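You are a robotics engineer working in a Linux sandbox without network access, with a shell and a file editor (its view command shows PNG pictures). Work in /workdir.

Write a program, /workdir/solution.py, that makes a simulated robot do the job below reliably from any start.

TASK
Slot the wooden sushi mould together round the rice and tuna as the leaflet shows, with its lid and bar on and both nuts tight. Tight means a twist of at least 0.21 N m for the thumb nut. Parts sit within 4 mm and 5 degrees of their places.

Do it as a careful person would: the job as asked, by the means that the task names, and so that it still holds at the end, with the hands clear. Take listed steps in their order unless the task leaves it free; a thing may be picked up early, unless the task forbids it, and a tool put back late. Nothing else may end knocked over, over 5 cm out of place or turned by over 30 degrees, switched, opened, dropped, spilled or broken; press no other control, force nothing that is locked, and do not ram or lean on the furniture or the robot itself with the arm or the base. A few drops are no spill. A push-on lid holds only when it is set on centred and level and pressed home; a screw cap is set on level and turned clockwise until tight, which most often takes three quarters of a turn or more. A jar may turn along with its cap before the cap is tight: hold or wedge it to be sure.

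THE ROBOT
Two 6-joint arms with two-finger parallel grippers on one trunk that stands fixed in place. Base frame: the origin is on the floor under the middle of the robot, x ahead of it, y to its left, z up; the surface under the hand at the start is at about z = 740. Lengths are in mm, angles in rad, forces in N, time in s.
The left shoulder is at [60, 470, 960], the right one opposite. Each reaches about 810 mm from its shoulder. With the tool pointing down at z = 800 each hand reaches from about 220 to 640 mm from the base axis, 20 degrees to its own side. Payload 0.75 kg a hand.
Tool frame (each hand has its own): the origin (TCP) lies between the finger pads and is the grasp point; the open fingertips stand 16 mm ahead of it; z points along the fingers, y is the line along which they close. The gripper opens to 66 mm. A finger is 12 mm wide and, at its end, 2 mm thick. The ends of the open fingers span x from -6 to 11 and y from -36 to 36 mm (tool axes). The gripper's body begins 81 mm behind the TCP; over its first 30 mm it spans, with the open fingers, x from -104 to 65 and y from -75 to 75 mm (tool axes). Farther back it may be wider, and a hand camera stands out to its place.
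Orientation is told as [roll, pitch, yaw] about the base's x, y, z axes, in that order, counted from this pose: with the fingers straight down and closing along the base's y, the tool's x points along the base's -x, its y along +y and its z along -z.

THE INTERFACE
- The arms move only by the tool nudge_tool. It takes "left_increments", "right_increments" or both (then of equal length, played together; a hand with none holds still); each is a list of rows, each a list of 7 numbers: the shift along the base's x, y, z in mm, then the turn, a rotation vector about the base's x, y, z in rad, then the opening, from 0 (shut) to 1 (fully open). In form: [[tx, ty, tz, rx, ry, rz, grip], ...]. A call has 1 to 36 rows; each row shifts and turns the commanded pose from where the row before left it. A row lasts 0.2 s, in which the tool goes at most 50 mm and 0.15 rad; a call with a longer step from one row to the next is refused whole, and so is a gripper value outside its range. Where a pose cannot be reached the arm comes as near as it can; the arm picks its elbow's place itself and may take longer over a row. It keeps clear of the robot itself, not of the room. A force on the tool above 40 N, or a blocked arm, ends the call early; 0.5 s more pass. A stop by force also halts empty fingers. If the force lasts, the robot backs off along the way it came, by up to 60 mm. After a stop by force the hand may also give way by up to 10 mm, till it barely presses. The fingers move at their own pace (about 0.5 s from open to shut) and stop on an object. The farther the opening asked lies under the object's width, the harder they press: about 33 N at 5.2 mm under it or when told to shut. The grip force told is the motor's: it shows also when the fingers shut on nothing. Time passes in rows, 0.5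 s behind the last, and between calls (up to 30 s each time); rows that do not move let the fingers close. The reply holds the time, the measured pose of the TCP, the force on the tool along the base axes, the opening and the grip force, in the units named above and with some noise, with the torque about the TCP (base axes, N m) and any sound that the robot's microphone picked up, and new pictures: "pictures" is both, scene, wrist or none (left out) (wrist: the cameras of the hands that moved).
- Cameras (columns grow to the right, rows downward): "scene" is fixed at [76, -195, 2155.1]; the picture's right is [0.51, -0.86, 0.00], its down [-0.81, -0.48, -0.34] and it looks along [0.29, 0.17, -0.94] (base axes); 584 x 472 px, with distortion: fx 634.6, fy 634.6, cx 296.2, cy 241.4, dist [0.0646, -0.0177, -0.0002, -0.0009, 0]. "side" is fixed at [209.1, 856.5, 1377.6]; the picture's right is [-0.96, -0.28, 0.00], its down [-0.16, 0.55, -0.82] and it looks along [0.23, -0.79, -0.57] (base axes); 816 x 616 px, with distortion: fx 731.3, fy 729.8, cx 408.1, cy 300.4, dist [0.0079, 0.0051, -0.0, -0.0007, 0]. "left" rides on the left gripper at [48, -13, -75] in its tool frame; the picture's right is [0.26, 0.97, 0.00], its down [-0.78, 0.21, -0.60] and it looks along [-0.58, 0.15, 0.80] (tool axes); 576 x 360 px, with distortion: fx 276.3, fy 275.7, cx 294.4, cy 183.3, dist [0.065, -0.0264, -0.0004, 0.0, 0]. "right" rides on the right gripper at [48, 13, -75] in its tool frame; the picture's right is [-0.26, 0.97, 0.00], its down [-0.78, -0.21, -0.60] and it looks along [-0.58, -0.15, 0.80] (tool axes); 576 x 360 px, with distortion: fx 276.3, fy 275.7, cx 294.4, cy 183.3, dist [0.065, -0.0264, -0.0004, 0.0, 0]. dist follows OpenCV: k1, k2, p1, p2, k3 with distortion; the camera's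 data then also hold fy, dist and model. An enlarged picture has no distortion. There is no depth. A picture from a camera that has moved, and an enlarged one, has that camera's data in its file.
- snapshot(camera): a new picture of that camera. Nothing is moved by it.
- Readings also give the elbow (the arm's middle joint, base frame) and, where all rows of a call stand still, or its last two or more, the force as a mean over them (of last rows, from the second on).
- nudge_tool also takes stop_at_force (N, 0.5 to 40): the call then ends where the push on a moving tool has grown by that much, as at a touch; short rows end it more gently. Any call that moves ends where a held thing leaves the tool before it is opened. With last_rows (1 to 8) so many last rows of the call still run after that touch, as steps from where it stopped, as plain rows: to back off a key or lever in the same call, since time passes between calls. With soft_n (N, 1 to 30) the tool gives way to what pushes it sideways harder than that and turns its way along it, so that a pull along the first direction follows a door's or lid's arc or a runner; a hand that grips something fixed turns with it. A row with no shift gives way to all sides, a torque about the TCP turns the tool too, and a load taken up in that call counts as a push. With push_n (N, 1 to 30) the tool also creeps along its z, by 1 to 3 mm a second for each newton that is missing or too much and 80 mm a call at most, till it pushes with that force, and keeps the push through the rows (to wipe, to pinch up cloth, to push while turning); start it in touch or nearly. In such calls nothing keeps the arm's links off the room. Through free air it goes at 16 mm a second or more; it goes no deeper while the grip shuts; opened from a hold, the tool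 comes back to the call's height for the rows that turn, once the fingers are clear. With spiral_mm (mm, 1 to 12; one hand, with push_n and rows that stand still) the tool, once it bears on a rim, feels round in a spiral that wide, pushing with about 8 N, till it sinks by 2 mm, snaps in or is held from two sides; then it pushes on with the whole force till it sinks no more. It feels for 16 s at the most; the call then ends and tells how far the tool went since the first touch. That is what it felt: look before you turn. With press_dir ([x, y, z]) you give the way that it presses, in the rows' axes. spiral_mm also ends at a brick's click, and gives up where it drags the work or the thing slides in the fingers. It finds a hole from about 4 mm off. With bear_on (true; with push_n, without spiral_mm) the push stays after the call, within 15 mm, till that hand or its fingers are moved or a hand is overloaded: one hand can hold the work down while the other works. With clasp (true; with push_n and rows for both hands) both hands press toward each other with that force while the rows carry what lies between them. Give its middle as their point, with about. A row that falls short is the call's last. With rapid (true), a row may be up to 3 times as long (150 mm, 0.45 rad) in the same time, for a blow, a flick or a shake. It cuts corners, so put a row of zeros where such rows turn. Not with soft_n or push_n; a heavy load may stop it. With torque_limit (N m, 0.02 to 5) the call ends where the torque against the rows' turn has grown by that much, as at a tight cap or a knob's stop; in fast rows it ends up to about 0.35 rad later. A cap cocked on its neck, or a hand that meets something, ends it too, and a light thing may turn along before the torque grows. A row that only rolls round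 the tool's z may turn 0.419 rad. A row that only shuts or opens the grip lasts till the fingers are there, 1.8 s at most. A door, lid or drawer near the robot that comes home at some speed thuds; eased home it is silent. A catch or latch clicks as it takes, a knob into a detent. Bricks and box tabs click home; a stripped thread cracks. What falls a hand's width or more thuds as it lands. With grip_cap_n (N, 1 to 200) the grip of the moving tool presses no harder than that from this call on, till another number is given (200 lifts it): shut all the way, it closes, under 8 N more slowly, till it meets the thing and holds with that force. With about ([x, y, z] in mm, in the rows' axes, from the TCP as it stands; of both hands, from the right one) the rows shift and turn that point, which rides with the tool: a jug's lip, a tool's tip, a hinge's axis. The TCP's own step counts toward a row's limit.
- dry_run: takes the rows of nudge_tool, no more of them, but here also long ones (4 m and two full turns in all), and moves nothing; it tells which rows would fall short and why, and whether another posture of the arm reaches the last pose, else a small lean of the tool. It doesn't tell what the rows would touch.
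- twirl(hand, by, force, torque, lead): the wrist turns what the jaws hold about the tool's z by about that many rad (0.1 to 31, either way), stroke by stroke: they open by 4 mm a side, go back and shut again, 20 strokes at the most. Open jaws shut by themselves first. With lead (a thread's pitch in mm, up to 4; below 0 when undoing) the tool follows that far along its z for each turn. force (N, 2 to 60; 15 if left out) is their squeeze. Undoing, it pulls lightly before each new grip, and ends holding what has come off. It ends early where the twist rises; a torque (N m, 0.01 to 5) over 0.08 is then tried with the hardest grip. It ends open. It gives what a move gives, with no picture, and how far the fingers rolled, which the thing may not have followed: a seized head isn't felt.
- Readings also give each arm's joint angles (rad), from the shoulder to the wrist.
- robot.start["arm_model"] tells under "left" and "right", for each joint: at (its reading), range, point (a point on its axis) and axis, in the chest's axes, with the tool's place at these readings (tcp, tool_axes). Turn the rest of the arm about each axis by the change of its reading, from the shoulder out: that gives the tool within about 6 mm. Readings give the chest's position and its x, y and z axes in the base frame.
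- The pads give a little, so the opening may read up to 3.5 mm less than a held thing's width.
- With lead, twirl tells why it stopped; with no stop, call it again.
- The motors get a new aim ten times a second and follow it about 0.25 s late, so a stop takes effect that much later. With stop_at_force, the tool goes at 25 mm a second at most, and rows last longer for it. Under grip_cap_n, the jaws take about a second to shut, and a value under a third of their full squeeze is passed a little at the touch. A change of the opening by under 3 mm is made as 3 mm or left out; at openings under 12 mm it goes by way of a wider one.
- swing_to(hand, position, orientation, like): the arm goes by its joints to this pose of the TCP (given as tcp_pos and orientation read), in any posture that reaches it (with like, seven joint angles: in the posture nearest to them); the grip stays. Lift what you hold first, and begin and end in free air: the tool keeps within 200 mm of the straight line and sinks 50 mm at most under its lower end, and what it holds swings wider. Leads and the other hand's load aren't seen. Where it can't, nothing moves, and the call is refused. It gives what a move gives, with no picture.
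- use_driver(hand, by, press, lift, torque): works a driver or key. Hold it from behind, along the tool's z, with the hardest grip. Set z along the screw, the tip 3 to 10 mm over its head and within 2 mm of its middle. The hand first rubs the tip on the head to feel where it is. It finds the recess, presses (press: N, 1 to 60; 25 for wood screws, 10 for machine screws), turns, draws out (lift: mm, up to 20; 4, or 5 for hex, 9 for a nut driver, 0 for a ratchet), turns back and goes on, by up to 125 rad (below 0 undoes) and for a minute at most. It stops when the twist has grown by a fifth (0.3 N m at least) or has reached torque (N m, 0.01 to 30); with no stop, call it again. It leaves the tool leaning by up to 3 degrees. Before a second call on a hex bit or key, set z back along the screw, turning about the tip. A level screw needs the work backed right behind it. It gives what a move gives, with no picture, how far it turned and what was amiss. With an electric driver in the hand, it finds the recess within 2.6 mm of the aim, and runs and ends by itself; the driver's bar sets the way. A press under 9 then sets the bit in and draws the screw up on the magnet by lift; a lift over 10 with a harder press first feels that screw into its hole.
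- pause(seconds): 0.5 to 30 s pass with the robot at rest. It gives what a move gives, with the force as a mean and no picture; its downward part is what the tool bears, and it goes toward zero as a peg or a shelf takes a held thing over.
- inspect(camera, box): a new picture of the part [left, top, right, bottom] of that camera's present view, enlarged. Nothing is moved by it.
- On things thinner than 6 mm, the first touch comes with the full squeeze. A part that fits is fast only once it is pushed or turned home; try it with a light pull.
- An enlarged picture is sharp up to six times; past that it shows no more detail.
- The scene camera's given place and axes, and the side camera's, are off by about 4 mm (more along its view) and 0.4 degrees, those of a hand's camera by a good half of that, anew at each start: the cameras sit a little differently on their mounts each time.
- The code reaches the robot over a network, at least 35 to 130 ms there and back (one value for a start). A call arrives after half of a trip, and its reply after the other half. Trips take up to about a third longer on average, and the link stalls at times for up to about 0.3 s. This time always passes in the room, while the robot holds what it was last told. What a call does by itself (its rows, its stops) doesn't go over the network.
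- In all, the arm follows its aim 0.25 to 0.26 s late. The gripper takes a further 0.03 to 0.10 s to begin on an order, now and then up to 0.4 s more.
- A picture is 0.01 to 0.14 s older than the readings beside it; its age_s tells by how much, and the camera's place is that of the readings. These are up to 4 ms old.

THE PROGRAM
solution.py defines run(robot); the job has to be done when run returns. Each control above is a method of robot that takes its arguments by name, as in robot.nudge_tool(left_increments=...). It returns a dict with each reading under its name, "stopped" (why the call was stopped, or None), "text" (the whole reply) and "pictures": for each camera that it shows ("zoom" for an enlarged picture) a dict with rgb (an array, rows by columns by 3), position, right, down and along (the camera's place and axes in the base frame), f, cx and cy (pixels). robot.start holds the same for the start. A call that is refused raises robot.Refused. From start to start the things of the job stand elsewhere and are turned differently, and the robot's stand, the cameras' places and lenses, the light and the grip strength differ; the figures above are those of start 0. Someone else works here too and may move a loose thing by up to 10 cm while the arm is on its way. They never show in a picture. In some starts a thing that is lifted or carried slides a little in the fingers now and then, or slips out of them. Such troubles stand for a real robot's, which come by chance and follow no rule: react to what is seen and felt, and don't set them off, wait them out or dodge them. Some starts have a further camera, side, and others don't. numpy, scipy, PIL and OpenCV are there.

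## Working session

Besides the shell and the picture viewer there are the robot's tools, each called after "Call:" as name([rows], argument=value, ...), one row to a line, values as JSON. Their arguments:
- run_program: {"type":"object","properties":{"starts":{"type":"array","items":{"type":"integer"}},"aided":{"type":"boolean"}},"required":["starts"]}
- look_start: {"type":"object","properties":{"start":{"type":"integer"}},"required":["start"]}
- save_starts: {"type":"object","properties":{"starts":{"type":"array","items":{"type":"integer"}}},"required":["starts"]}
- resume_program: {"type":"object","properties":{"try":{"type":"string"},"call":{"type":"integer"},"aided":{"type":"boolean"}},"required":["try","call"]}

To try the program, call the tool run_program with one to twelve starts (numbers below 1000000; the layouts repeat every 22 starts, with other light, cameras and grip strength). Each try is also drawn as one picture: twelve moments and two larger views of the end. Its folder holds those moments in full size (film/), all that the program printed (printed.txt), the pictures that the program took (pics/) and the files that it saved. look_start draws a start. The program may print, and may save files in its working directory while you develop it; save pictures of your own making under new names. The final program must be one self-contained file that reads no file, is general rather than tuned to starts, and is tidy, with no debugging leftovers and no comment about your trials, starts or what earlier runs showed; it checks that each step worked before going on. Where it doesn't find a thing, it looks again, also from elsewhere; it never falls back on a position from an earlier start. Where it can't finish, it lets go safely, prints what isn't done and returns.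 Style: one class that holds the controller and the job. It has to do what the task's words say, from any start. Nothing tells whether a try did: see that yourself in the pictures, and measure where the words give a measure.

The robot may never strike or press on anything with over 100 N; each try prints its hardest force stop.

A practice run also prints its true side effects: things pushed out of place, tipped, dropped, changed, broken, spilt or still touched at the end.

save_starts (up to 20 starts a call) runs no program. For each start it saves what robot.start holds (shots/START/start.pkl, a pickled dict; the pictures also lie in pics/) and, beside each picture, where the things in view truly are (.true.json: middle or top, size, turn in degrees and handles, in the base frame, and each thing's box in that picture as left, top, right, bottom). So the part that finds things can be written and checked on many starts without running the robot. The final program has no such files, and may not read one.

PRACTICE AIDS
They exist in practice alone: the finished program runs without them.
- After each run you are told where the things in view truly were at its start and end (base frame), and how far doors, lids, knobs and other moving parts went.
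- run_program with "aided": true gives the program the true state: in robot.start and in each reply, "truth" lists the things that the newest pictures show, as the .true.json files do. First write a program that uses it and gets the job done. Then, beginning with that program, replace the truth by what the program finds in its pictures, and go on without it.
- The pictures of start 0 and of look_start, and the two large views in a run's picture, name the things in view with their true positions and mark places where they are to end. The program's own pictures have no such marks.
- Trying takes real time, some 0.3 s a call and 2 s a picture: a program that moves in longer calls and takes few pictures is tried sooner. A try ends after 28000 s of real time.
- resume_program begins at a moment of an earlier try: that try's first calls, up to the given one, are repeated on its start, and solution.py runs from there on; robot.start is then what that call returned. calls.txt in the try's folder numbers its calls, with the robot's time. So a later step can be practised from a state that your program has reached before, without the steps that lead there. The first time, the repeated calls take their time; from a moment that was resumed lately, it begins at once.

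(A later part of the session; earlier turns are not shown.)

```bash
cd /workdir/dev; cat exp5.py; cat tools.py; cat seg.sh; cat rep.sh; cat ed.py; ls ../runs/045_start216 ../runs/045_start216/state
```

```text
from tools import *
def run(robot):
    b=begin(robot)
    try: b.work()
    except Exception:
        b.log('CRASH',traceback.format_exc()); b.mark('crash'); raise
    b.mark('end')
import sys; sys.path.insert(0,'/workdir/dev')
from main import *
import main
from mont import mont
import pickle,time,os,io,traceback
np.set_printoptions(precision=1,suppress=True,linewidth=200)
KIND={'mould base':'base','rice bar':'rice','tuna slice':'tuna','long wall':'long wall','end wall':'end wall','mould lid':'lid','clamp bar':'bar','thumb nut':'nut','black cutting board':'board'}
def truepose(t):
    k=KIND[t['name']]; yaw=np.radians(t['yaw'])
    if k=='board' and np.sin(yaw)>0: yaw+=np.pi
    T=pose(t['centre'],[0,0,yaw])@pose(-MODELS[k].middle)
    if k=='board': T[2,3]=740
    return T
def dots(im,px,cols,k):
    for u,c in zip((px+.5)*k-.5,cols):
        if abs(u).max()<1e4: cv2.circle(im,(int(u[0]*16),int(u[1]*16)),int(11*k),c,-1,cv2.LINE_AA,4)
def canvas(v,k=1.5): return cv2.resize(v.rgb[:,:,::-1],None,fx=k,fy=k,interpolation=cv2.INTER_CUBIC)
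def drawfit(im,v,edges,fit,k=1.5):
    dots(im,np.concatenate([project(v,apply(f,e[:,:3])) for f,e in zip(fit.frames,edges)]),[(0,255,0) if f>.35 else (255,0,255) for f in fit.found],k)
def deg(x): x=np.array(x,float); x[...,3:]*=57.3; return x
SHARED={**{('m',k):v for k,v in MODELS.items()},**{('q',k):v for k,v in SQUEEZED.items()},**{('s',i):v for i,v in enumerate(SEATS)}}
class P(pickle.Pickler):
    ids={id(v):k for k,v in SHARED.items()}
    def persistent_id(self,o): return self.ids.get(id(o))
class U(pickle.Unpickler):
    def persistent_load(self,k): return SHARED[tuple(k)]
def load(f,robot=None,cls=None):
    d,extra=U(open(f,'rb')).load(); b=(cls or Logged).__new__(cls or Logged); d.pop('shifted',None); vars(b).update(d); b.robot=robot; b.im=None
    return b,extra
class Counting:
    def __init__(s,r): s.r=r; s.n=0; s.start=r.start; s.Refused=r.Refused
    def __getattr__(s,k):
        if k=='truth': return None
        def f(**kw):
            s.n+=1; r=getattr(s.r,k)(**kw)
            if r.get('truth'): s.truth=r['truth']
            return r
        return f
class Logged(MouldBuilder):
    n=0; im=None; quiet=False
    def log(self,*a):
        if self.quiet: return
        with open('log.txt','a') as f: print(f"[{self.reply.get('time',0):.0f}]",*[round(x,2) if isinstance(x,float) else x for x in a],file=f)
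    def save(self,f,extra=None):
        os.makedirs(os.path.dirname(f),exist_ok=True)
        d={k:v for k,v in vars(self).items() if k not in('robot','im')}; d['reply']={k:v for k,v in self.reply.items() if k!='pictures'}
        P(open(f,'wb')).dump((d,extra))
    def mark(self,name): self.flush(); self.save(f'state/{name}.pkl'); self.log('MARK',name,'call',self.robot.n)
    def flush(self):
        if self.im is not None:
            os.makedirs('fit',exist_ok=True); cv2.imwrite(f'fit/{self.n:03d}_{self.cam}.jpg',self.im); self.im=None; self.log('    pic',self.n,self.cam,*self.txt)
    def photograph(self,camera,points=None):
        self.flush(); v=super().photograph(camera,points); self.n+=1; self.im=canvas(v); self.cam=camera.name; self.txt=[]
        self.save(f'look/{self.n:03d}.pkl',(camera.name,{k:x for k,x in vars(v).items() if k!='image'})); return v
    def note(self,view,camera,parts,frames,edges,fit):
        if self.im is None: return
        drawfit(self.im,view,edges,fit); self.txt+=[f'{p.name[:3]}{s*100:.0f}/{len(e)}' for p,s,e in zip(parts,fit.support,edges)]+['|']
    def look(self,*a,**k):
        r=super().look(*a,**k); self.flush(); return r
    def reconsider(self,view,camera,part,doubt):
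        T=self.where(part); self.nshift=0; r=super().reconsider(view,camera,part,doubt)
        if norm(offset(T,self.where(part))*np.repeat((1,50),3))>2: self.log('  SHIFTED',camera.name,part.name,deg(offset(T,self.where(part))))
        return r
    def loosen(self,node,doubt): self.nshift=getattr(self,"nshift",0)+1; super().loosen(node,doubt)
    def sight(self,camera,part,*a,**k):
        r=super().sight(camera,part,*a,**k); self.txt+=[self.versus(part)]; self.flush(); return r
    def versus(self,part):
        T=getattr(self.robot,'truth',None) or []; B=[t for t in T if t['name']=='mould base']; c=apply(self.where(part),part.model.middle)
        P=sorted([t for t in T if KIND.get(t['name'])==part.name],key=lambda t:norm(c-t['centre']))
        if not P: return ''
        if B and part is not self.base: self.gauge=apply(self.where(self.base),self.base.model.middle)-B[0]['centre']
        return f"ERR{c-P[0]['centre']-getattr(self,'gauge',0)} yaw {np.degrees(wrap(heading(self.where(part)[:,0])-np.radians(P[0]['yaw']),np.pi)):.1f} tilt {np.degrees(np.arccos(min(1,self.where(part)[2,2]))):.1f}/{P[0]['tilt']}"
    def take(self,reply):
        super().take(reply); t=reply['text']
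        if reply['stopped'] or 'out of reach' in t: self.log('STOP',reply['stopped'],[l for l in t.split('\n') if 'out of reach' in l], [a.gap for a in self.arms], [(a.held.name,self.where(a.held)[:3,3]) for a in self.arms if a.held])
        for k in reply:
            if 'sound' in k or 'heard' in k: self.log('SOUND',reply[k])
    def kind(self,k): return [p for p in self.parts if p.name==k]
    def film(self,part,half=110):
        if not getattr(self,'side',None): return
        v=self.side; p=apply(inverse(v.frame),apply(self.where(part),part.model.middle)); u=project(v,p); h=half*v.f/p[2]
        box=np.clip([u[0]-h*1.32,u[1]-h,u[0]+h*1.32,u[1]+h],0,np.r_[v.size,v.size])
        try: im=self.robot.inspect(camera='side',box=[int(x) for x in box])['pictures']['zoom']['rgb']
        except Exception: return
        os.makedirs('side',exist_ok=True); cv2.imwrite(f"side/{self.reply['time']:04.0f}.jpg",im[:,:,::-1])
def begin(robot):
    b=Logged(Counting(robot))
    if 'side' in robot.start['pictures']: b.side=make_view(robot.start['pictures']['side']); b.side.image=b.side.rgb=None
    return b
def lookview(extra):
    v=extra[1]; return make_view(dict(rgb=v['rgb'],right=v['frame'][:3,0],down=v['frame'][:3,1],along=v['frame'][:3,2],position=v['frame'][:3,3],f=v['f'],cx=v['centre'][0],cy=v['centre'][1]))
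def why(b,arm,hand,gap,obstacles):
    q=b.aim(arm,hand); names={id(v):k for k,v in MODELS.items()}; names.update({id(DECK):'deck',id(DESK):'desk'})
    S=b.arm_solids(arm,q,fingers(round(gap),4.5))[:3]
    r=min((separation(m,o,inverse(f)@g)-4*(n!='fing'),n,names.get(id(o),'arm')) for n,(m,f) in zip(('fing','body','link'),S) for o,g in obstacles)
    return q.round(2).tolist(),round(r[0],1),r[1:]
#!/bin/bash
# seg.sh RUN t0 t1 [exclude] [width]
awk -v a=$2 -v b=$3 '{t=substr($1,2)+0} t>=a && t<=b' /workdir/runs/$1/log.txt | grep -vE "${4:-^$}" | cut -c1-${5:-190}
#!/bin/bash
# rep.sh NNN [regex] [width]
for d in /workdir/runs/$1_start*; do echo "== $(basename $d)"; grep -E "${2:-SETBACK|CRASH|STOP|SHOVE|HANDOVER|ADOPTED|IN HAND}" $d/log.txt | cut -c1-${3:-170}; done
F='/workdir/dev/main.py'
def sub(a,b,f=F):
    s=open(f).read(); assert s.count(a)==1,(s.count(a),a); open(f,'w').write(s.replace(a,b))
def swap(start,end,new,f=F):
    s=open(f).read(); a=s.index(start); b=s.index(end,a+1) if end else len(s); open(f,'w').write(s[:a]+new+s[b:])
../runs/045_start216:
calls.txt
film
film.png
fit
log.txt
look
pics
printed.txt
side
solution.py
state

../runs/045_start216/state:
end.pkl
ready.pkl
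seat0.pkl
seat1.pkl
seat10.pkl
seat2.pkl
seat3.pkl
seat4.pkl
seat5.pkl
seat6.pkl
seat7.pkl
seat8.pkl
seat9.pkl
```

```bash
cd /workdir/dev; bash seg.sh 045_start216 700 1080 'zzzz' 230 | head -150
```

```text
[700]   lower 40 [ 0.3 -1.3 -0.5] [0.5 1.4 0.6] [-2.3, -5.4, 1.6]
[700]   lower 35 [ 0.5 -2.2  2.1] [0.8 2.3 2.3] [0.4, -0.1, 6.3]
[702]   lower 31 [ 0.1 -2.9  3.1] [0.3 3.  3.5] [0.7, 0.4, 6.5]
[702]   lower 31 [ 0.1 -2.9  3.1] [0.3 3.  3.5] [0.7, 0.4, 6.5]
[709]   lower 31 [ 0.3 -0.7  0. ] [0.4 0.8 0.3] [-2.7, -3.7, 3.9]
[710]   lower 26 [-0.1 -2.7  1.2] [0.4 2.8 1.5] [1.1, 3.9, 6.3]
[711]   lower 22 [ 0.1 -1.5  1.8] [0.3 1.5 1.9] [0.1, 1.7, 8.4]
[712]   lower 17 [0.2 0.1 1.5] [0.5 0.2 1.7] [0.3, 0.4, 7.7]
[713]   lower 12 [-0.   0.2 -0.5] [0.3 0.2 0.6] [0.5, 1.6, 6.9]
[713]     pic 166 left boa86/50 end67/53 | bas53/671 | bas53/671 | bas53/671 | ERR[-0.   0.2  0. ] yaw 0.2 tilt 0.1/0
[713]     pic 167 right boa46/53 bas58/206 lon34/131 tun58/43 tun87/29 | boa54/53 bas57/206 tun62/43 tun89/29 | end63/67 | end69/67 | ERR[0.5 0.2 0.8] yaw -0.1 tilt 0.1/1
[713]     pic 168 left boa79/45 bas47/211 lon31/117 lon64/114 tun68/53 tun82/41 | boa78/45 bas46/211 lon64/114 tun69/53 tun83/41 | end79/116 | end81/116 | end79/116 | ERR[0.5 0.2 0.9] yaw -0.1 tilt 0.1/1
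[713]   hold [True, True] 10.9 [ -8.5   0.3 -49.    0.7  16.9  -0.5]
[713]   down [ 0.2  0.3 12. ] [ 0.6  0.4 12.1] bottom 12.48
[713]   excess 0.45
[713]   excess 0.45
[713]   excess 0.45
[720]     pic 169 left boa78/45 bas55/236 lon26/115 lon54/113 tun59/55 tun81/41 | boa78/45 bas55/236 lon53/113 tun64/55 tun79/41 | end81/157 | end81/157 | end77/157 | ERR[0.6 0.7 0.9] yaw -0.3 tilt 0.5/0
[720]     pic 170 right boa81/116 bas62/309 ric81/26 lon65/140 lon57/88 tun47/58 tun70/40 | end68/83 | end65/83 | end65/83 | ERR[0.4 0.2 0.5] yaw -0.3 tilt 0.5/0
[720]   RELEASED end wall True [ 0.6 -0.4 11.5 -0.4 -0.2 -0.6]
[724] travel right [ 253.6 -110.2  867. ] room 26 try 1 
[732]   press 5 [ 0.7  0.7 -9.9] [-3.1, -4.3, 17.4]
[739]   press [  2.8   2.1 -10.1] [-0.3, -1.3, 10.7]
[745]     pic 171 left boa85/50 | bas53/700 | bas53/700 | bas53/700 | ERR[-0.2  0.2  0. ] yaw 0.3 tilt 0.1/0
[745]   SHIFTED left end wall [-0.2 -0.1 -5.1  0.5 -0.2  0.1]
[745]     pic 172 left boa79/47 bas59/252 lon61/127 lon56/131 tun72/54 tun89/44 | end74/152 | end74/152 | end71/152 | ERR[-0.1  0.5  0.6] yaw 0.1 tilt 0.4/0
[745]     pic 173 right bas60/223 ric90/42 lon74/99 lon65/157 tun56/114 tun59/69 | end84/55 | end84/55 | end84/55 | ERR[-0.3  0.1  0.3] yaw 0.0 tilt 0.3/0
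[745]   PRESSED end wall True [ 0.3 -0.1  0.4 -0.  -0.3 -0.3]
[745]   sits end wall [0.3 0.4 0.7]
[745] FINISH end wall True [0.3 0.4 0.7]
[745] MARK seat5 call 414
[745] PLAN end wall right cost 2.0 direct [10.3  0.  48.6] pitch 0.45 roll 0 lie 0 gap 28
[748] travel right [ 547.8 -194.2  887.5] room 21 try 1 
[758]     pic 174 right boa81/115 bas63/153 end72/18 nut70/68 | end82/82 | end78/82 | end80/82 | ERR[1.2 0.4 0.1] yaw 0.2 tilt 0.4/0
[764]     pic 175 right boa90/34 nut78/15 | end74/149 | end71/149 | end74/149 | ERR[1.2 0.4 0.1] yaw 0.2 tilt 0.4/0
[767]     pic 176 right boa76/20 | end75/150 | end74/150 | end73/150 | ERR[1.2 0.4 0.1] yaw 0.2 tilt 0.4/0
[767]   close_in [0.9 0.8 0.5]
[772]     pic 177 right boa84/41 bas66/23 nut73/26 | end71/83 | end79/83 | ERR[ 0.8 -0.   0.4] yaw 0.5 tilt 0.6/1
[772]   hold [True] 10.9 [ -9.2  -0.  -48.7   0.   25.7  -0. ]
[772]     pic 178 right boa88/41 bas68/23 end79/83 nut74/24 |
[772] travel right [263.   61.8 892.5] room 18 try 1 [[548, -193, 831], [452, -179, 829], [413, -146, 828], [403, -99, 828], [393, -45, 835], [355, 11, 883], [263, 62, 893]]
[786]     pic 179 left boa80/49 end68/128 | bas60/723 | bas59/723 | bas59/723 | ERR[-0.1  0.1  0. ] yaw 0.3 tilt 0.1/0
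[786]     pic 180 right boa68/133 bas56/145 lon66/118 lon89/21 tun54/72 tun53/44 | end72/82 | end71/82 | ERR[0.5 1.1 0.8] yaw 0.2 tilt 0.8/0
[786]     pic 181 left boa80/50 bas61/408 lon60/134 lon49/69 end55/70 tun69/31 | end66/130 | end66/130 | end66/130 | ERR[0.7 1.2 0.8] yaw 0.2 tilt 0.8/0
[786]   hold [True, True] 10.9 [ -9.5   0.1 -48.8   0.3  25.8  -0.3]
[790]     pic 182 right boa53/124 bas52/135 lon57/105 tun53/42 tun58/50 | end70/82 | end76/82 | ERR[0.4 1.4 1.2] yaw -0.5 tilt 0.3/0
[790]     pic 183 left boa82/66 bas56/489 lon64/163 lon54/94 end61/96 tun71/36 tun70/28 | end69/157 | end69/157 | end69/157 | ERR[0.5 1.5 0.9] yaw -0.5 tilt 0.3/0
[790]   hold [True, True] 10.9 [ -9.6   0.1 -48.9   0.3  25.8  -0.3]
[790]   align 0 [2.2 1.4 1.3] [2.4 1.5 0.9]
[801]     pic 184 right boa56/122 bas51/141 lon62/106 tun65/41 tun49/49 | end70/82 | end74/82 | ERR[-0.2  0.6  0.8] yaw -0.7 tilt 0.3/0
[801]     pic 185 left boa85/66 bas57/496 lon65/161 lon53/93 end61/95 tun78/35 tun69/28 | end70/153 | end69/153 | end67/153 | ERR[-0.1  0.5  0.9] yaw -0.7 tilt 0.2/1
[801]   hold [True, True] 10.9 [ -9.6   0.1 -48.9   0.4  25.8  -0.3]
[801]   align 3 [1.  1.  0.4] [0.7 0.8 0.3]
[802]   lower 49 [0.5 0.1 0.6] [0.7 0.1 0.6] [0.3, 1.7, 2.8]
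[803]   lower 45 [0.5 0.2 2. ] [0.8 0.2 2.2] [-0.8, 0.3, 4.2]
[805]   lower 40 [ 0.7 -1.2  4.3] [0.9 1.3 4.6] [0.0, -1.3, 6.5]
[805]   lower 40 [ 0.7 -1.2  4.3] [0.9 1.3 4.6] [0.0, -1.3, 6.5]
[812]   lower 40 [ 0.5 -1.8  1. ] [0.6 1.8 1.1] [0.7, 4.5, 6.2]
[813]   lower 35 [ 0.6 -1.9  5.2] [0.8 1.9 5.3] [-0.6, 2.9, 6.6]
[813]   lower 35 [ 0.6 -1.9  5.2] [0.8 1.9 5.3] [-0.6, 2.9, 6.6]
[820]   lower 35 [ 0.1 -0.  -1.4] [0.4 0.1 1.4] [1.3, 7.7, 3.8]
[820]   lower 31 [0.2 0.1 1.8] [0.5 0.2 2. ] [0.4, 3.7, 5.4]
[822]   lower 26 [0.2 0.6 2.9] [0.5 0.6 3. ] [-2.5, -7.8, 5.4]
[822]   lower 26 [0.2 0.6 2.9] [0.5 0.6 3. ] [-2.5, -7.8, 5.4]
[829]   lower 26 [ 0.3 -0.4 -2.1] [0.6 0.5 2.2] [2.9, 10.4, 4.9]
[830]   lower 21 [ 0.4 -0.5  2.6] [0.7 0.6 2.8] [-0.4, 0.3, 7.2]
[830]   lower 21 [ 0.4 -0.5  2.6] [0.7 0.6 2.8] [-0.4, 0.3, 7.2]
[837]   lower 21 [ 1.3 -0.2  1.5] [1.6 0.5 2.1] [-0.5, 4.8, 11.1]
[838]   lower 17 [ 1.4 -0.1  6.1] [1.7 0.4 6.6] [-1.2, 3.0, 12.5]
[838]   lower 17 [ 1.4 -0.1  6.1] [1.7 0.4 6.6] [-1.2, 3.0, 12.5]
[845]   lower 17 [1.8 0.1 5.7] [1.9 0.2 6.1] [-2.4, 1.3, 11.6]
[852]   lower 17 [2.  0.8 4.9] [2.2 0.8 5. ] [0.7, 10.2, 3.9]
[859]   lower 17 [1.9 1.2 4.1] [2.3 1.4 4.6] [1.7, 11.8, 4.5]
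[859]     pic 186 left boa86/49 end42/76 | boa86/49 | bas52/669 | bas52/669 | bas53/669 | ERR[-0.2  0.3  0. ] yaw 0.1 tilt 0.1/0
[859]     pic 187 right boa39/95 bas61/135 lon57/78 tun64/29 tun76/52 | bas64/135 lon60/78 tun67/29 tun76/52 | end74/75 | end78/75 | ERR[ 0.3  0.5 -0.6] yaw 0.4 tilt 0.9/4
[859]   SHIFTED left end wall [-1.2 -0.   1.   0.1  2.7 -0.3]
[859]     pic 188 left boa84/74 bas59/524 lon65/147 lon58/72 end66/66 tun78/37 tun89/19 | end62/111 | end67/111 | end59/111 | ERR[0.2 0.5 0.4] yaw 0.1 tilt 3.2/4
[859]   hold [True, True] 10.9 [ -8.6   0.2 -48.4   0.5  23.2  -0.5]
[859]   down [ 1.5  1.2 21.3] [ 1.8  2.7 24.4] bottom 12.6
[867]   SHIFTED right end wall [ 1.9 -0.8 -2.4 -0.9 -0.6  0.5]
[867]     pic 189 right boa54/99 bas49/142 lon27/97 tun57/41 tun81/51 | boa54/99 bas46/142 tun71/41 tun75/51 | end35/80 | end64/80 | ERR[-1.1  0.7 -0.4] yaw -0.5 tilt 1.3/1
[867]   SHIFTED left end wall [-2.4 -0.1  0.6 -0.1  1.1 -0.2]
[867]     pic 190 left boa84/67 bas60/490 lon20/160 lon33/93 end24/95 tun72/34 tun57/17 | boa84/67 bas58/490 tun72/34 tun57/17 | end65/151 | end64/151 | end63/151 | ERR[0.8 0.7 1.2] yaw -0.7 tilt 0.7/1
[867]   hold [True, True] 10.9 [ -8.6   0.2 -50.3  -0.5  22.7  -0.3]
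[867]   align 0 [1.1 0.4 3.1] [0.7 0.4 4. ]
[877]     pic 191 right boa56/104 bas49/140 lon35/101 tun76/47 tun78/51 | boa56/104 bas49/140 tun68/47 tun80/51 | end65/73 | end66/73 | ERR[0.7 0.3 0.2] yaw 0.1 tilt 0.3/1
[877]     pic 192 left boa85/67 bas57/491 lon18/162 lon35/97 end28/95 tun64/34 tun54/26 | boa85/67 bas56/491 tun64/34 tun54/26 | end58/157 | end60/157 | end58/157 | ERR[0.7 0.4 0.4] yaw 0.0 tilt 0.5/1
[877]   hold [True, True] 10.9 [ -8.7   0.2 -50.2  -0.5  22.9  -0.4]
[877]   align 3 [0.4 0.5 0.4] [0.5 0.5 0.7]
[879]   lower 49 [0.1 0.6 0.8] [0.3 0.7 0.9] [0.0, 2.2, 3.0]
[880]   lower 44 [0.1 0.8 0.9] [0.3 0.9 1.1] [0.2, 0.2, 3.7]
[881]   lower 40 [1.  0.5 1.2] [1.4 0.7 1.5] [-1.9, -6.7, 3.8]
[882]   lower 35 [1.4 0.1 1.4] [2.1 0.3 1.7] [-2.2, -6.7, 5.4]
[884]   lower 30 [1.1 0.2 3.2] [1.5 0.4 3.6] [-1.8, -9.1, 5.4]
[884]   lower 30 [1.1 0.2 3.2] [1.5 0.4 3.6] [-1.8, -9.1, 5.4]
[891]   lower 30 [ 0.8 -0.8 -0.6] [1.1 0.9 0.8] [2.0, 7.9, 4.0]
[892]   lower 25 [ 1.2 -1.1  3.7] [1.4 1.3 4. ] [0.1, 1.7, 6.8]
[892]   lower 25 [ 1.2 -1.1  3.7] [1.4 1.3 4. ] [0.1, 1.7, 6.8]
[899]   lower 25 [ 0.8 -0.2 -1.5] [0.9 0.3 1.6] [1.0, 9.1, 6.4]
[900]   lower 20 [ 0.9 -0.5  3. ] [1.1 0.6 3.3] [-0.4, 1.9, 7.1]
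[900]   lower 20 [ 0.9 -0.5  3. ] [1.1 0.6 3.3] [-0.4, 1.9, 7.1]
[906]   lower 20 [ 0.8 -2.2  1.6] [1.2 2.4 2.1] [2.0, 12.1, 6.6]
[908]   lower 16 [ 0.8 -2.3  6.3] [1.2 2.5 6.8] [0.0, 1.2, 9.3]
[908]   lower 16 [ 0.8 -2.3  6.3] [1.2 2.5 6.8] [0.0, 1.2, 9.3]
[914]   lower 16 [ 1.2 -5.   4.4] [1.8 5.3 4.9] [-1.3, -0.4, 8.6]
[922]   lower 16 [ 0.7 -5.4  3.6] [1.4 5.6 3.9] [1.5, 1.8, -1.2]
[928]   lower 16 [ 0.9 -6.6  2.8] [1.6 6.8 3.1] [1.3, 1.0, -0.4]
[928]     pic 193 left boa84/49 end34/84 | boa84/49 | bas42/663 | bas42/663 | bas42/663 | ERR[ 0. -0.  0.] yaw 0.1 tilt 0.1/0
[928]     pic 194 scene boa75/230 end82/18 | bas32/857 | bas34/857 | bas33/857 | ERR[ 0. -0.  0.] yaw 0.1 tilt 0.1/0
[928]   SHIFTED right base [-0.3 -3.1  0.   0.   0.   1.4]
[928]     pic 195 right boa36/95 end50/66 | end50/66 | bas46/297 | bas47/297 | bas43/297 | ERR[ 3.1 -0.4  0. ] yaw 1.4 tilt 0.1/0
[928]   SHIFTED right end wall [ 5.9  0.4  0.6  0.5 -4.9  0.2]
[928]     pic 196 right boa35/95 bas51/120 lon27/83 tun62/30 tun50/47 | bas50/120 tun62/30 tun43/47 | bas51/120 tun62/30 | end44/70 | end65/70 | ERR[-4.4  0.9 -0.6] yaw -0.1 tilt 4.6/6
[928]   SHIFTED left end wall [-0.5 -0.1  0.9 -0.  -2.  -0.2]
[928]     pic 197 left boa84/74 bas40/527 lon35/154 lon30/70 end28/58 tun68/37 tun78/16 | boa85/74 | end63/117 | end63/117 | end63/117 | ERR[-3.   0.9  0.2] yaw -0.3 tilt 6.6/6
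[928]   hold [True, True] 10.9 [ -9.2   0.3 -48.    0.   29.9  -0.3]
[928]   down [ 0.9 -3.6 20.1] [ 2.7  7.1 26.7] bottom 12.19
[937]     pic 198 right boa56/149 bas43/157 lon28/110 tun46/41 tun70/46 | boa56/149 | end68/85 | end66/85 | ERR[-3.2  0.8  0.3] yaw -0.3 tilt 0.5/1
[937]     pic 199 left boa85/67 bas52/491 lon24/164 lon28/102 end33/94 tun60/34 tun56/26 | boa85/67 | end60/154 | end58/154 | end52/154 | ERR[-2.7  0.7  0.1] yaw -0.4 tilt 0.2/1
[937]   hold [True, True] 10.9 [ -9.3   0.3 -48.3   0.   29.1  -0.5]
[937]   align 0 [2.9 0.7 2.2] [3.2 1.2 2.2]
[941]     pic 200 right boa58/147 bas38/156 lon35/114 tun41/41 tun79/46 | boa61/147 | end67/83 | end67/83 | ERR[-3.   0.8  1. ] yaw -0.6 tilt 0.2/0
[941]     pic 201 left boa86/67 bas43/500 lon21/162 lon43/99 end34/93 tun52/34 tun42/26 | boa86/67 | end60/153 | end58/153 | end58/153 | ERR[-2.8  1.   0.9] yaw -0.7 tilt 0.2/0
[941]   hold [True, True] 10.9 [ -9.3   0.4 -48.3   0.   29.1  -0.6]
[941]   align 1 [0.3 0.9 1.3] [0.3 1.  1.4]
[948]     pic 202 right boa54/149 bas39/156 lon30/116 tun45/41 tun74/45 | boa59/149 | end65/83 | end67/83 | ERR[-1.9  0.8 -0.1] yaw -0.5 tilt 0.3/0
[948]     pic 203 left boa85/66 bas42/494 lon22/161 lon49/98 end31/93 tun43/34 tun43/25 | boa84/66 | end60/153 | end62/153 | end60/153 | ERR[-2.   1.   0.9] yaw -0.5 tilt 0.2/0
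[948]   hold [True, True] 10.9 [ -9.3   0.5 -48.3   0.1  29.1  -0.7]
[948]   align 3 [0.3 0.9 0.3] [0.1 0.8 0.3]
[950]   lower 49 [ 0.6 -0.3  0.1] [0.8 0.4 0.1] [0.7, 1.1, 2.6]
[951]   lower 45 [-0.6 -0.4  0.1] [0.7 0.4 0.2] [0.4, -1.7, 2.4]
[952]   lower 40 [0.2 0.6 0.8] [0.3 0.6 0.8] [0.4, 1.2, 2.4]
[954]   lower 35 [0.7 0.9 1.2] [0.8 0.9 1.2] [-0.6, -0.4, 2.6]
[955]   lower 31 [2.1 0.2 1.7] [2.3 0.3 1.9] [0.1, 0.1, 3.1]
[956]   lower 26 [2.5 0.7 4. ] [2.8 0.8 4.3] [-0.3, 1.9, 6.3]
[956]   lower 26 [2.5 0.7 4. ] [2.8 0.8 4.3] [-0.3, 1.9, 6.3]
[963]   lower 26 [ 1.6  2.  -0.9] [1.9 2.2 1.2] [0.6, 6.1, 4.7]
[964]   lower 21 [2.  1.4 3.4] [2.6 1.5 3.7] [0.5, 4.6, 5.8]
[964]   lower 21 [2.  1.4 3.4] [2.6 1.5 3.7] [0.5, 4.6, 5.8]
[971]   lower 21 [ 1.7 -0.3 -0.3] [2.  0.5 0.6] [-1.4, 0.0, 3.1]
[972]   lower 17 [ 1.9 -0.4  3.2] [2.4 0.5 3.4] [0.3, 4.6, 5.7]
[972]   lower 17 [ 1.9 -0.4  3.2] [2.4 0.5 3.4] [0.3, 4.6, 5.7]
[979]   lower 17 [ 1.6 -0.4 -0.7] [2.1 0.6 1. ] [0.9, 7.9, 3.0]
[980]   lower 12 [ 1.6 -0.5  3.7] [2.2 0.7 4. ] [0.6, 3.7, 3.8]
[980]   lower 12 [ 1.6 -0.5  3.7] [2.2 0.7 4. ] [0.6, 3.7, 3.8]
[987]   lower 12 [ 1.9  0.8 -1.5] [2.7 1.1 2.1] [0.8, 7.2, 3.8]
[987]   SHIFTED left base [ 0.1  2.8 -0.  -0.  -0.  -1.3]
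[987]     pic 204 left boa85/50 end71/71 | bas48/678 | bas48/678 | bas48/678 | ERR[-2.8  0.1 -0. ] yaw 0.2 tilt 0.1/0
[987]     pic 205 right boa31/97 bas63/137 lon30/87 tun63/26 tun75/51 | bas62/137 tun65/26 tun69/51 | end60/75 | end69/75 | ERR[-0.2  0.4  0. ] yaw -1.0 tilt 0.8/1
[987]     pic 206 left boa85/74 bas56/539 lon61/152 lon66/60 end44/38 tun59/38 tun83/19 | boa85/74 bas56/539 lon63/152 lon59/60 tun60/38 tun83/19 | end72/108 | end72/108 | end71/108 | ERR[-0.1  0.5  0.2] yaw -1.0 tilt 0.9/1
```

```bash
cd /workdir/dev; bash seg.sh 045_start216 987 1200 'lower' 230 | head -70; ls ../runs/045_start216/side | tr '\n' ' '
```

```text
[987]   SHIFTED left base [ 0.1  2.8 -0.  -0.  -0.  -1.3]
[987]     pic 204 left boa85/50 end71/71 | bas48/678 | bas48/678 | bas48/678 | ERR[-2.8  0.1 -0. ] yaw 0.2 tilt 0.1/0
[987]     pic 205 right boa31/97 bas63/137 lon30/87 tun63/26 tun75/51 | bas62/137 tun65/26 tun69/51 | end60/75 | end69/75 | ERR[-0.2  0.4  0. ] yaw -1.0 tilt 0.8/1
[987]     pic 206 left boa85/74 bas56/539 lon61/152 lon66/60 end44/38 tun59/38 tun83/19 | boa85/74 bas56/539 lon63/152 lon59/60 tun60/38 tun83/19 | end72/108 | end72/108 | end71/108 | ERR[-0.1  0.5  0.2] yaw -1.0 tilt 0.9/1
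[987]   hold [True, True] 10.9 [ -9.2   0.5 -48.    0.2  28.8  -0.6]
[987]   down [ 1.5  0.4 11.1] [ 3.5  0.9 11.8] bottom 12.34
[987]   excess 1.35
[989]   excess 1.46
[990]   excess 1.37
[997]     pic 207 left boa85/74 bas54/538 lon61/154 lon60/95 end42/37 tun64/37 tun48/27 | boa85/74 bas55/538 lon64/154 lon60/95 tun63/37 tun47/27 | end71/151 | end70/151 | end71/151 | ERR[0.9 0.7 1. ] yaw -0.2 tilt 1.3/2
[997]     pic 208 right boa57/187 bas55/243 lon82/130 lon68/64 tun61/34 tun49/44 | end64/84 | end62/84 | end65/84 | ERR[0.3 0.1 0.5] yaw -0.2 tilt 1.5/2
[997]   RELEASED end wall True [ 0.8 -1.7 11.4 -1.3  0.6  1.7]
[1000] travel right [291.6  62.6 866.3] room 26 try 1 
[1008]   press 5 [ 1.8  3.6 -4.6] [-2.5, -5.1, 11.6]
[1015]   press [ 2.6  4.6 -6.1] [1.3, 7.1, 1.9]
[1020]     pic 209 left boa85/49 | bas52/683 | bas52/683 | bas52/683 | ERR[-0.1 -0.   0. ] yaw 0.1 tilt 0.1/0
[1020]   SHIFTED left end wall [-0.3  0.  -2.   0.5  0.2 -0.2]
[1020]     pic 210 left boa84/74 bas54/548 lon68/173 lon64/68 end36/25 tun74/26 tun64/31 | boa84/74 bas53/548 lon63/173 lon62/68 tun75/26 tun64/31 | end68/150 | end67/150 | end67/150 | ERR[0.1 0.8 0.8] yaw -0.3 tilt 0.6/1
[1020]     pic 211 right boa83/232 bas58/287 lon77/100 lon71/62 tun64/18 tun67/34 | end71/79 | end73/79 | end73/79 | ERR[-0.2  0.5  0.5] yaw -0.1 tilt 0.6/1
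[1020]   PRESSED end wall True [ 0.3 -0.6  3.4 -0.3  0.5  0.8]
[1024] travel right [289.   62.4 858.3] room 24 try 1 
[1030]   press 9 [3.1 1.7 1.7] [-3.2, -9.1, 14.0]
[1037]   press [ 3.5  2.8 -1.8] [2.8, 11.7, 1.9]
[1043]     pic 212 left boa85/49 | bas49/657 | bas49/657 | bas49/657 | ERR[-0.1 -0.1  0. ] yaw 0.2 tilt 0.1/0
[1043]     pic 213 left boa84/73 bas54/530 lon58/162 lon65/63 end41/23 tun82/19 tun83/26 | boa84/73 bas54/530 lon58/162 lon60/63 tun79/19 tun81/26 | end70/153 | end69/153 | end69/153 | ERR[0.3 0.7 1.2] yaw -0.9 tilt 0.5/0
[1043]     pic 214 right boa82/222 bas59/296 lon65/114 lon73/67 tun30/21 tun75/39 | boa83/222 bas58/296 lon67/114 lon77/67 tun72/39 | end53/112 | end57/112 | end59/112 | ERR[0.  0.5 0.9] yaw -0.9 tilt 0.3/0
[1043]   PRESSED end wall True [ 0.5 -0.5  0.8  0.  -0.3  0.1]
[1046] travel right [302.2 -37.5 857.6] room 22 try 1 
[1056]   press 5 [ 0.5 -0.7 -0.6] [-1.1, 0.3, 14.6]
[1063]   press [ 1.4 -0.5 -0.7] [-4.2, -6.5, 7.8]
[1068]     pic 215 left boa85/49 | bas54/702 | bas53/702 | bas53/702 | ERR[0. 0. 0.] yaw 0.2 tilt 0.1/0
[1068]     pic 216 left boa85/57 bas62/448 lon49/100 end34/74 end72/110 tun80/29 tun87/24 | boa85/57 bas62/448 lon49/100 end69/110 tun80/29 tun84/24 | lon68/130 | lon69/130 | lon69/130 | ERR[ 0.3  1.2 -0. ] yaw -0.5 tilt 0.3/0
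[1068]     pic 217 right boa82/148 bas64/169 bar78/38 lon69/57 end72/62 tun71/49 tun66/53 | lon74/112 | lon69/112 | lon68/112 | ERR[ 0.4  1.1 -0. ] yaw -0.4 tilt 0.1/0
[1068]   PRESSED long wall True [ 0.5 -0.3 -0.   0.1 -0.   0.4]
[1068]   sits end wall [0.5 0.6 0.9]
[1068] FINISH end wall True [0.5 0.6 0.9]
[1068] MARK seat6 call 558
[1068] PLAN lid left cost 0.3 direct [ 6.1  0.  34.3] pitch 0.15 roll 0 lie 0 gap 40
[1068] travel right [ 408.1 -231.4  985.3] room 26 try 1 
[1076] travel left [584.5 336.5 873.9] room 26 try 1 
[1086]     pic 218 left boa81/78 | lid74/149 | lid78/149 | lid70/149 | ERR[0.5 0.2 0.7] yaw 0.2 tilt 1.1/0
[1092]     pic 219 left boa81/49 | lid66/156 | lid72/156 | lid65/156 | ERR[0.5 0.2 0.8] yaw 0.3 tilt 1.1/0
[1095]     pic 220 left boa85/51 | lid69/144 | lid78/144 | lid65/144 | ERR[0.5 0.2 0.8] yaw 0.3 tilt 1.0/0
[1095]   close_in [-0.7  0.8  0.7]
[1100]     pic 221 left boa68/24 | lid74/110 | lid77/110 | ERR[ 1.3 -0.4  0.3] yaw -0.0 tilt 0.7/0
[1100]   hold [True] 23.1 [ -6.5  -0.  -34.4   0.    8.6   0. ]
[1100]     pic 222 left boa83/24 lid74/110 |
[1100] travel left [271.3 -17.2 878.3] room 21 try 1 [[583, 336, 823], [535, 295, 809], [503, 224, 809], [475, 139, 808], [435, 60, 808], [372, 2, 846], [271, -17, 878]]
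[1107]     pic 223 right boa84/48 lid78/111 | bas57/722 | bas55/722 | bas56/722 | ERR[-0.  0. -0.] yaw 0.2 tilt 0.1/0
[1107]     pic 224 left boa69/40 bas66/114 lon75/18 | lid70/112 | lid71/112 | ERR[-0.  -0.1  0.3] yaw 0.0 tilt 0.8/0
[1107]     pic 225 right boa81/44 bas65/367 lon62/110 lon41/37 end54/88 end48/45 | boa81/44 bas65/367 lon63/110 end55/88 end52/45 | lid68/105 | lid73/105 | lid71/105 | ERR[-0.   0.   0.4] yaw 0.0 tilt 0.9/0
[1107]   hold [True, True] 23.1 [ -6.3   0.1 -34.6   1.    8.7  -0.1]
[1111]     pic 226 left boa50/41 bas63/110 lon71/15 lon51/45 | lid73/113 | lid74/113 | ERR[-0.4 -0.4  0.7] yaw -0.4 tilt 0.3/1
[1111]     pic 227 right boa84/50 bas65/352 lon66/146 lon51/33 end50/128 end64/51 | lid61/142 | lid61/142 | lid63/142 | ERR[-0.3 -0.5  0.5] yaw -0.5 tilt 0.3/1
[1111]   hold [True, True] 23.1 [ -6.2   0.2 -34.8   1.1   8.7  -0.1]
[1111]   align 0 [1.  1.2 1.3] [0.8 1.2 1. ]
[1119]     pic 228 left boa57/40 bas73/113 lon74/29 lon52/42 | lid71/112 | lid72/112 | ERR[ 0.6 -0.4  0.3] yaw 0.2 tilt 0.2/1
[1119]     pic 229 right boa77/50 bas65/352 lon65/146 lon43/32 end52/127 end56/51 | boa77/50 bas65/352 lon66/146 end51/127 end55/51 | lid59/141 | lid59/141 | lid59/141 | ERR[ 0.7 -0.3  0.2] yaw 0.2 tilt 0.3/1
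[1119]   hold [True, True] 23.1 [ -6.1   0.3 -34.9   1.1   8.7  -0.1]
[1119]   align 2 [0.7 0.4 0.5] [0.7 0.4 0.4]
[1122]     pic 230 right boa88/49 lid48/72 | bas63/675 | bas60/675 | bas62/675 | ERR[ 0.3  0.  -0. ] yaw 0.1 tilt 0.1/0
[1122]     pic 231 left boa43/41 bas75/80 lon78/26 lon55/47 end40/28 | bas78/80 lon74/26 lon56/47 | lid73/111 | lid74/111 | ERR[-0.1 -0.4  1. ] yaw -0.0 tilt 0.2/1
[1122]     pic 232 right boa88/53 bas67/378 lon65/146 lon60/49 end51/127 end62/54 | lid52/93 | lid48/93 | lid50/93 | ERR[-0.   0.   0.7] yaw -0.1 tilt 0.4/1
[1122]   hold [True, True] 23.1 [ -5.9   0.3 -35.    1.1   9.3  -0.2]
[1122]   down [ 0.  -0.   0.7] [0.2 0.3 1.2] bottom 0
[1122]   excess -82.91
[1122]   excess -82.91
[1122]   excess -82.91
[1128]     pic 233 right boa84/53 bas65/381 lon69/147 lon63/65 end48/127 end67/73 | lid53/123 | lid52/123 | lid53/123 | ERR[ 0.2 -0.1  0.2] yaw 0.0 tilt 0.5/0
[1128]     pic 234 left boa71/103 bas59/188 lon68/102 lon51/111 end76/75 | lid71/166 | lid71/166 | lid70/166 | ERR[ 0.1 -0.2  0.1] yaw 0.1 tilt 0.5/0
0012.jpg 0206.jpg 0362.jpg 0407.jpg 0466.jpg 0533.jpg 0622.jpg 0713.jpg 0859.jpg 0928.jpg 0987.jpg 1122.jpg 1191.jpg 1310.jpg 1611.jpg 1671.jpg 
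```

```bash
cd /workdir/dev; cat mont.py; cd ../runs/045_start216; ls fit | sed -n 180,222p | tr '\n' ' '
```

```text
import sys,cv2,numpy as np,glob
def mont(ims,cols=3,w=None,out='/tmp/m.png',labels=None):
    w=w or ims[0].shape[1]
    ims=[cv2.resize(i,(w,int(i.shape[0]*w/i.shape[1])),interpolation=cv2.INTER_AREA if w<i.shape[1] else cv2.INTER_CUBIC) for i in ims]
    h=max(i.shape[0] for i in ims)
    ims=[np.vstack([i,np.zeros((h-i.shape[0],w,3),np.uint8)]) for i in ims]
    for k,i in enumerate(ims):
        if labels: cv2.putText(i,str(labels[k]),(4,16),0,0.5,(0,255,255),1)
    while len(ims)%cols: ims.append(np.zeros_like(ims[0]))
    cv2.imwrite(out,np.vstack([np.hstack(ims[i:i+cols]) for i in range(0,len(ims),cols)]))
if __name__=='__main__':
    cols=int(sys.argv[1]); w=int(sys.argv[2]); fs=sys.argv[3:]
    mont([cv2.imread(f) for f in fs],cols,w,labels=[f.split('/')[-1][:-4] for f in fs])
180_right.jpg 181_left.jpg 182_right.jpg 183_left.jpg 184_right.jpg 185_left.jpg 186_left.jpg 187_right.jpg 188_left.jpg 189_right.jpg 190_left.jpg 191_right.jpg 192_left.jpg 193_left.jpg 194_scene.jpg 195_right.jpg 196_right.jpg 197_left.jpg 198_right.jpg 199_left.jpg 200_right.jpg 201_left.jpg 202_right.jpg 203_left.jpg 204_left.jpg 205_right.jpg 206_left.jpg 207_left.jpg 208_right.jpg 209_left.jpg 210_left.jpg 211_right.jpg 212_left.jpg 213_left.jpg 214_right.jpg 215_left.jpg 216_left.jpg 217_right.jpg 218_left.jpg 219_left.jpg 220_left.jpg 221_left.jpg 222_left.jpg 
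```

```bash
cd /workdir/runs/045_start216; python ../../dev/mont.py 3 620 side/0859.jpg side/0928.jpg side/0987.jpg side/1122.jpg fit/190_left.jpg fit/197_left.jpg fit/213_left.jpg fit/216_left.jpg fit/227_right.jpg
```

```text
(no output)
```

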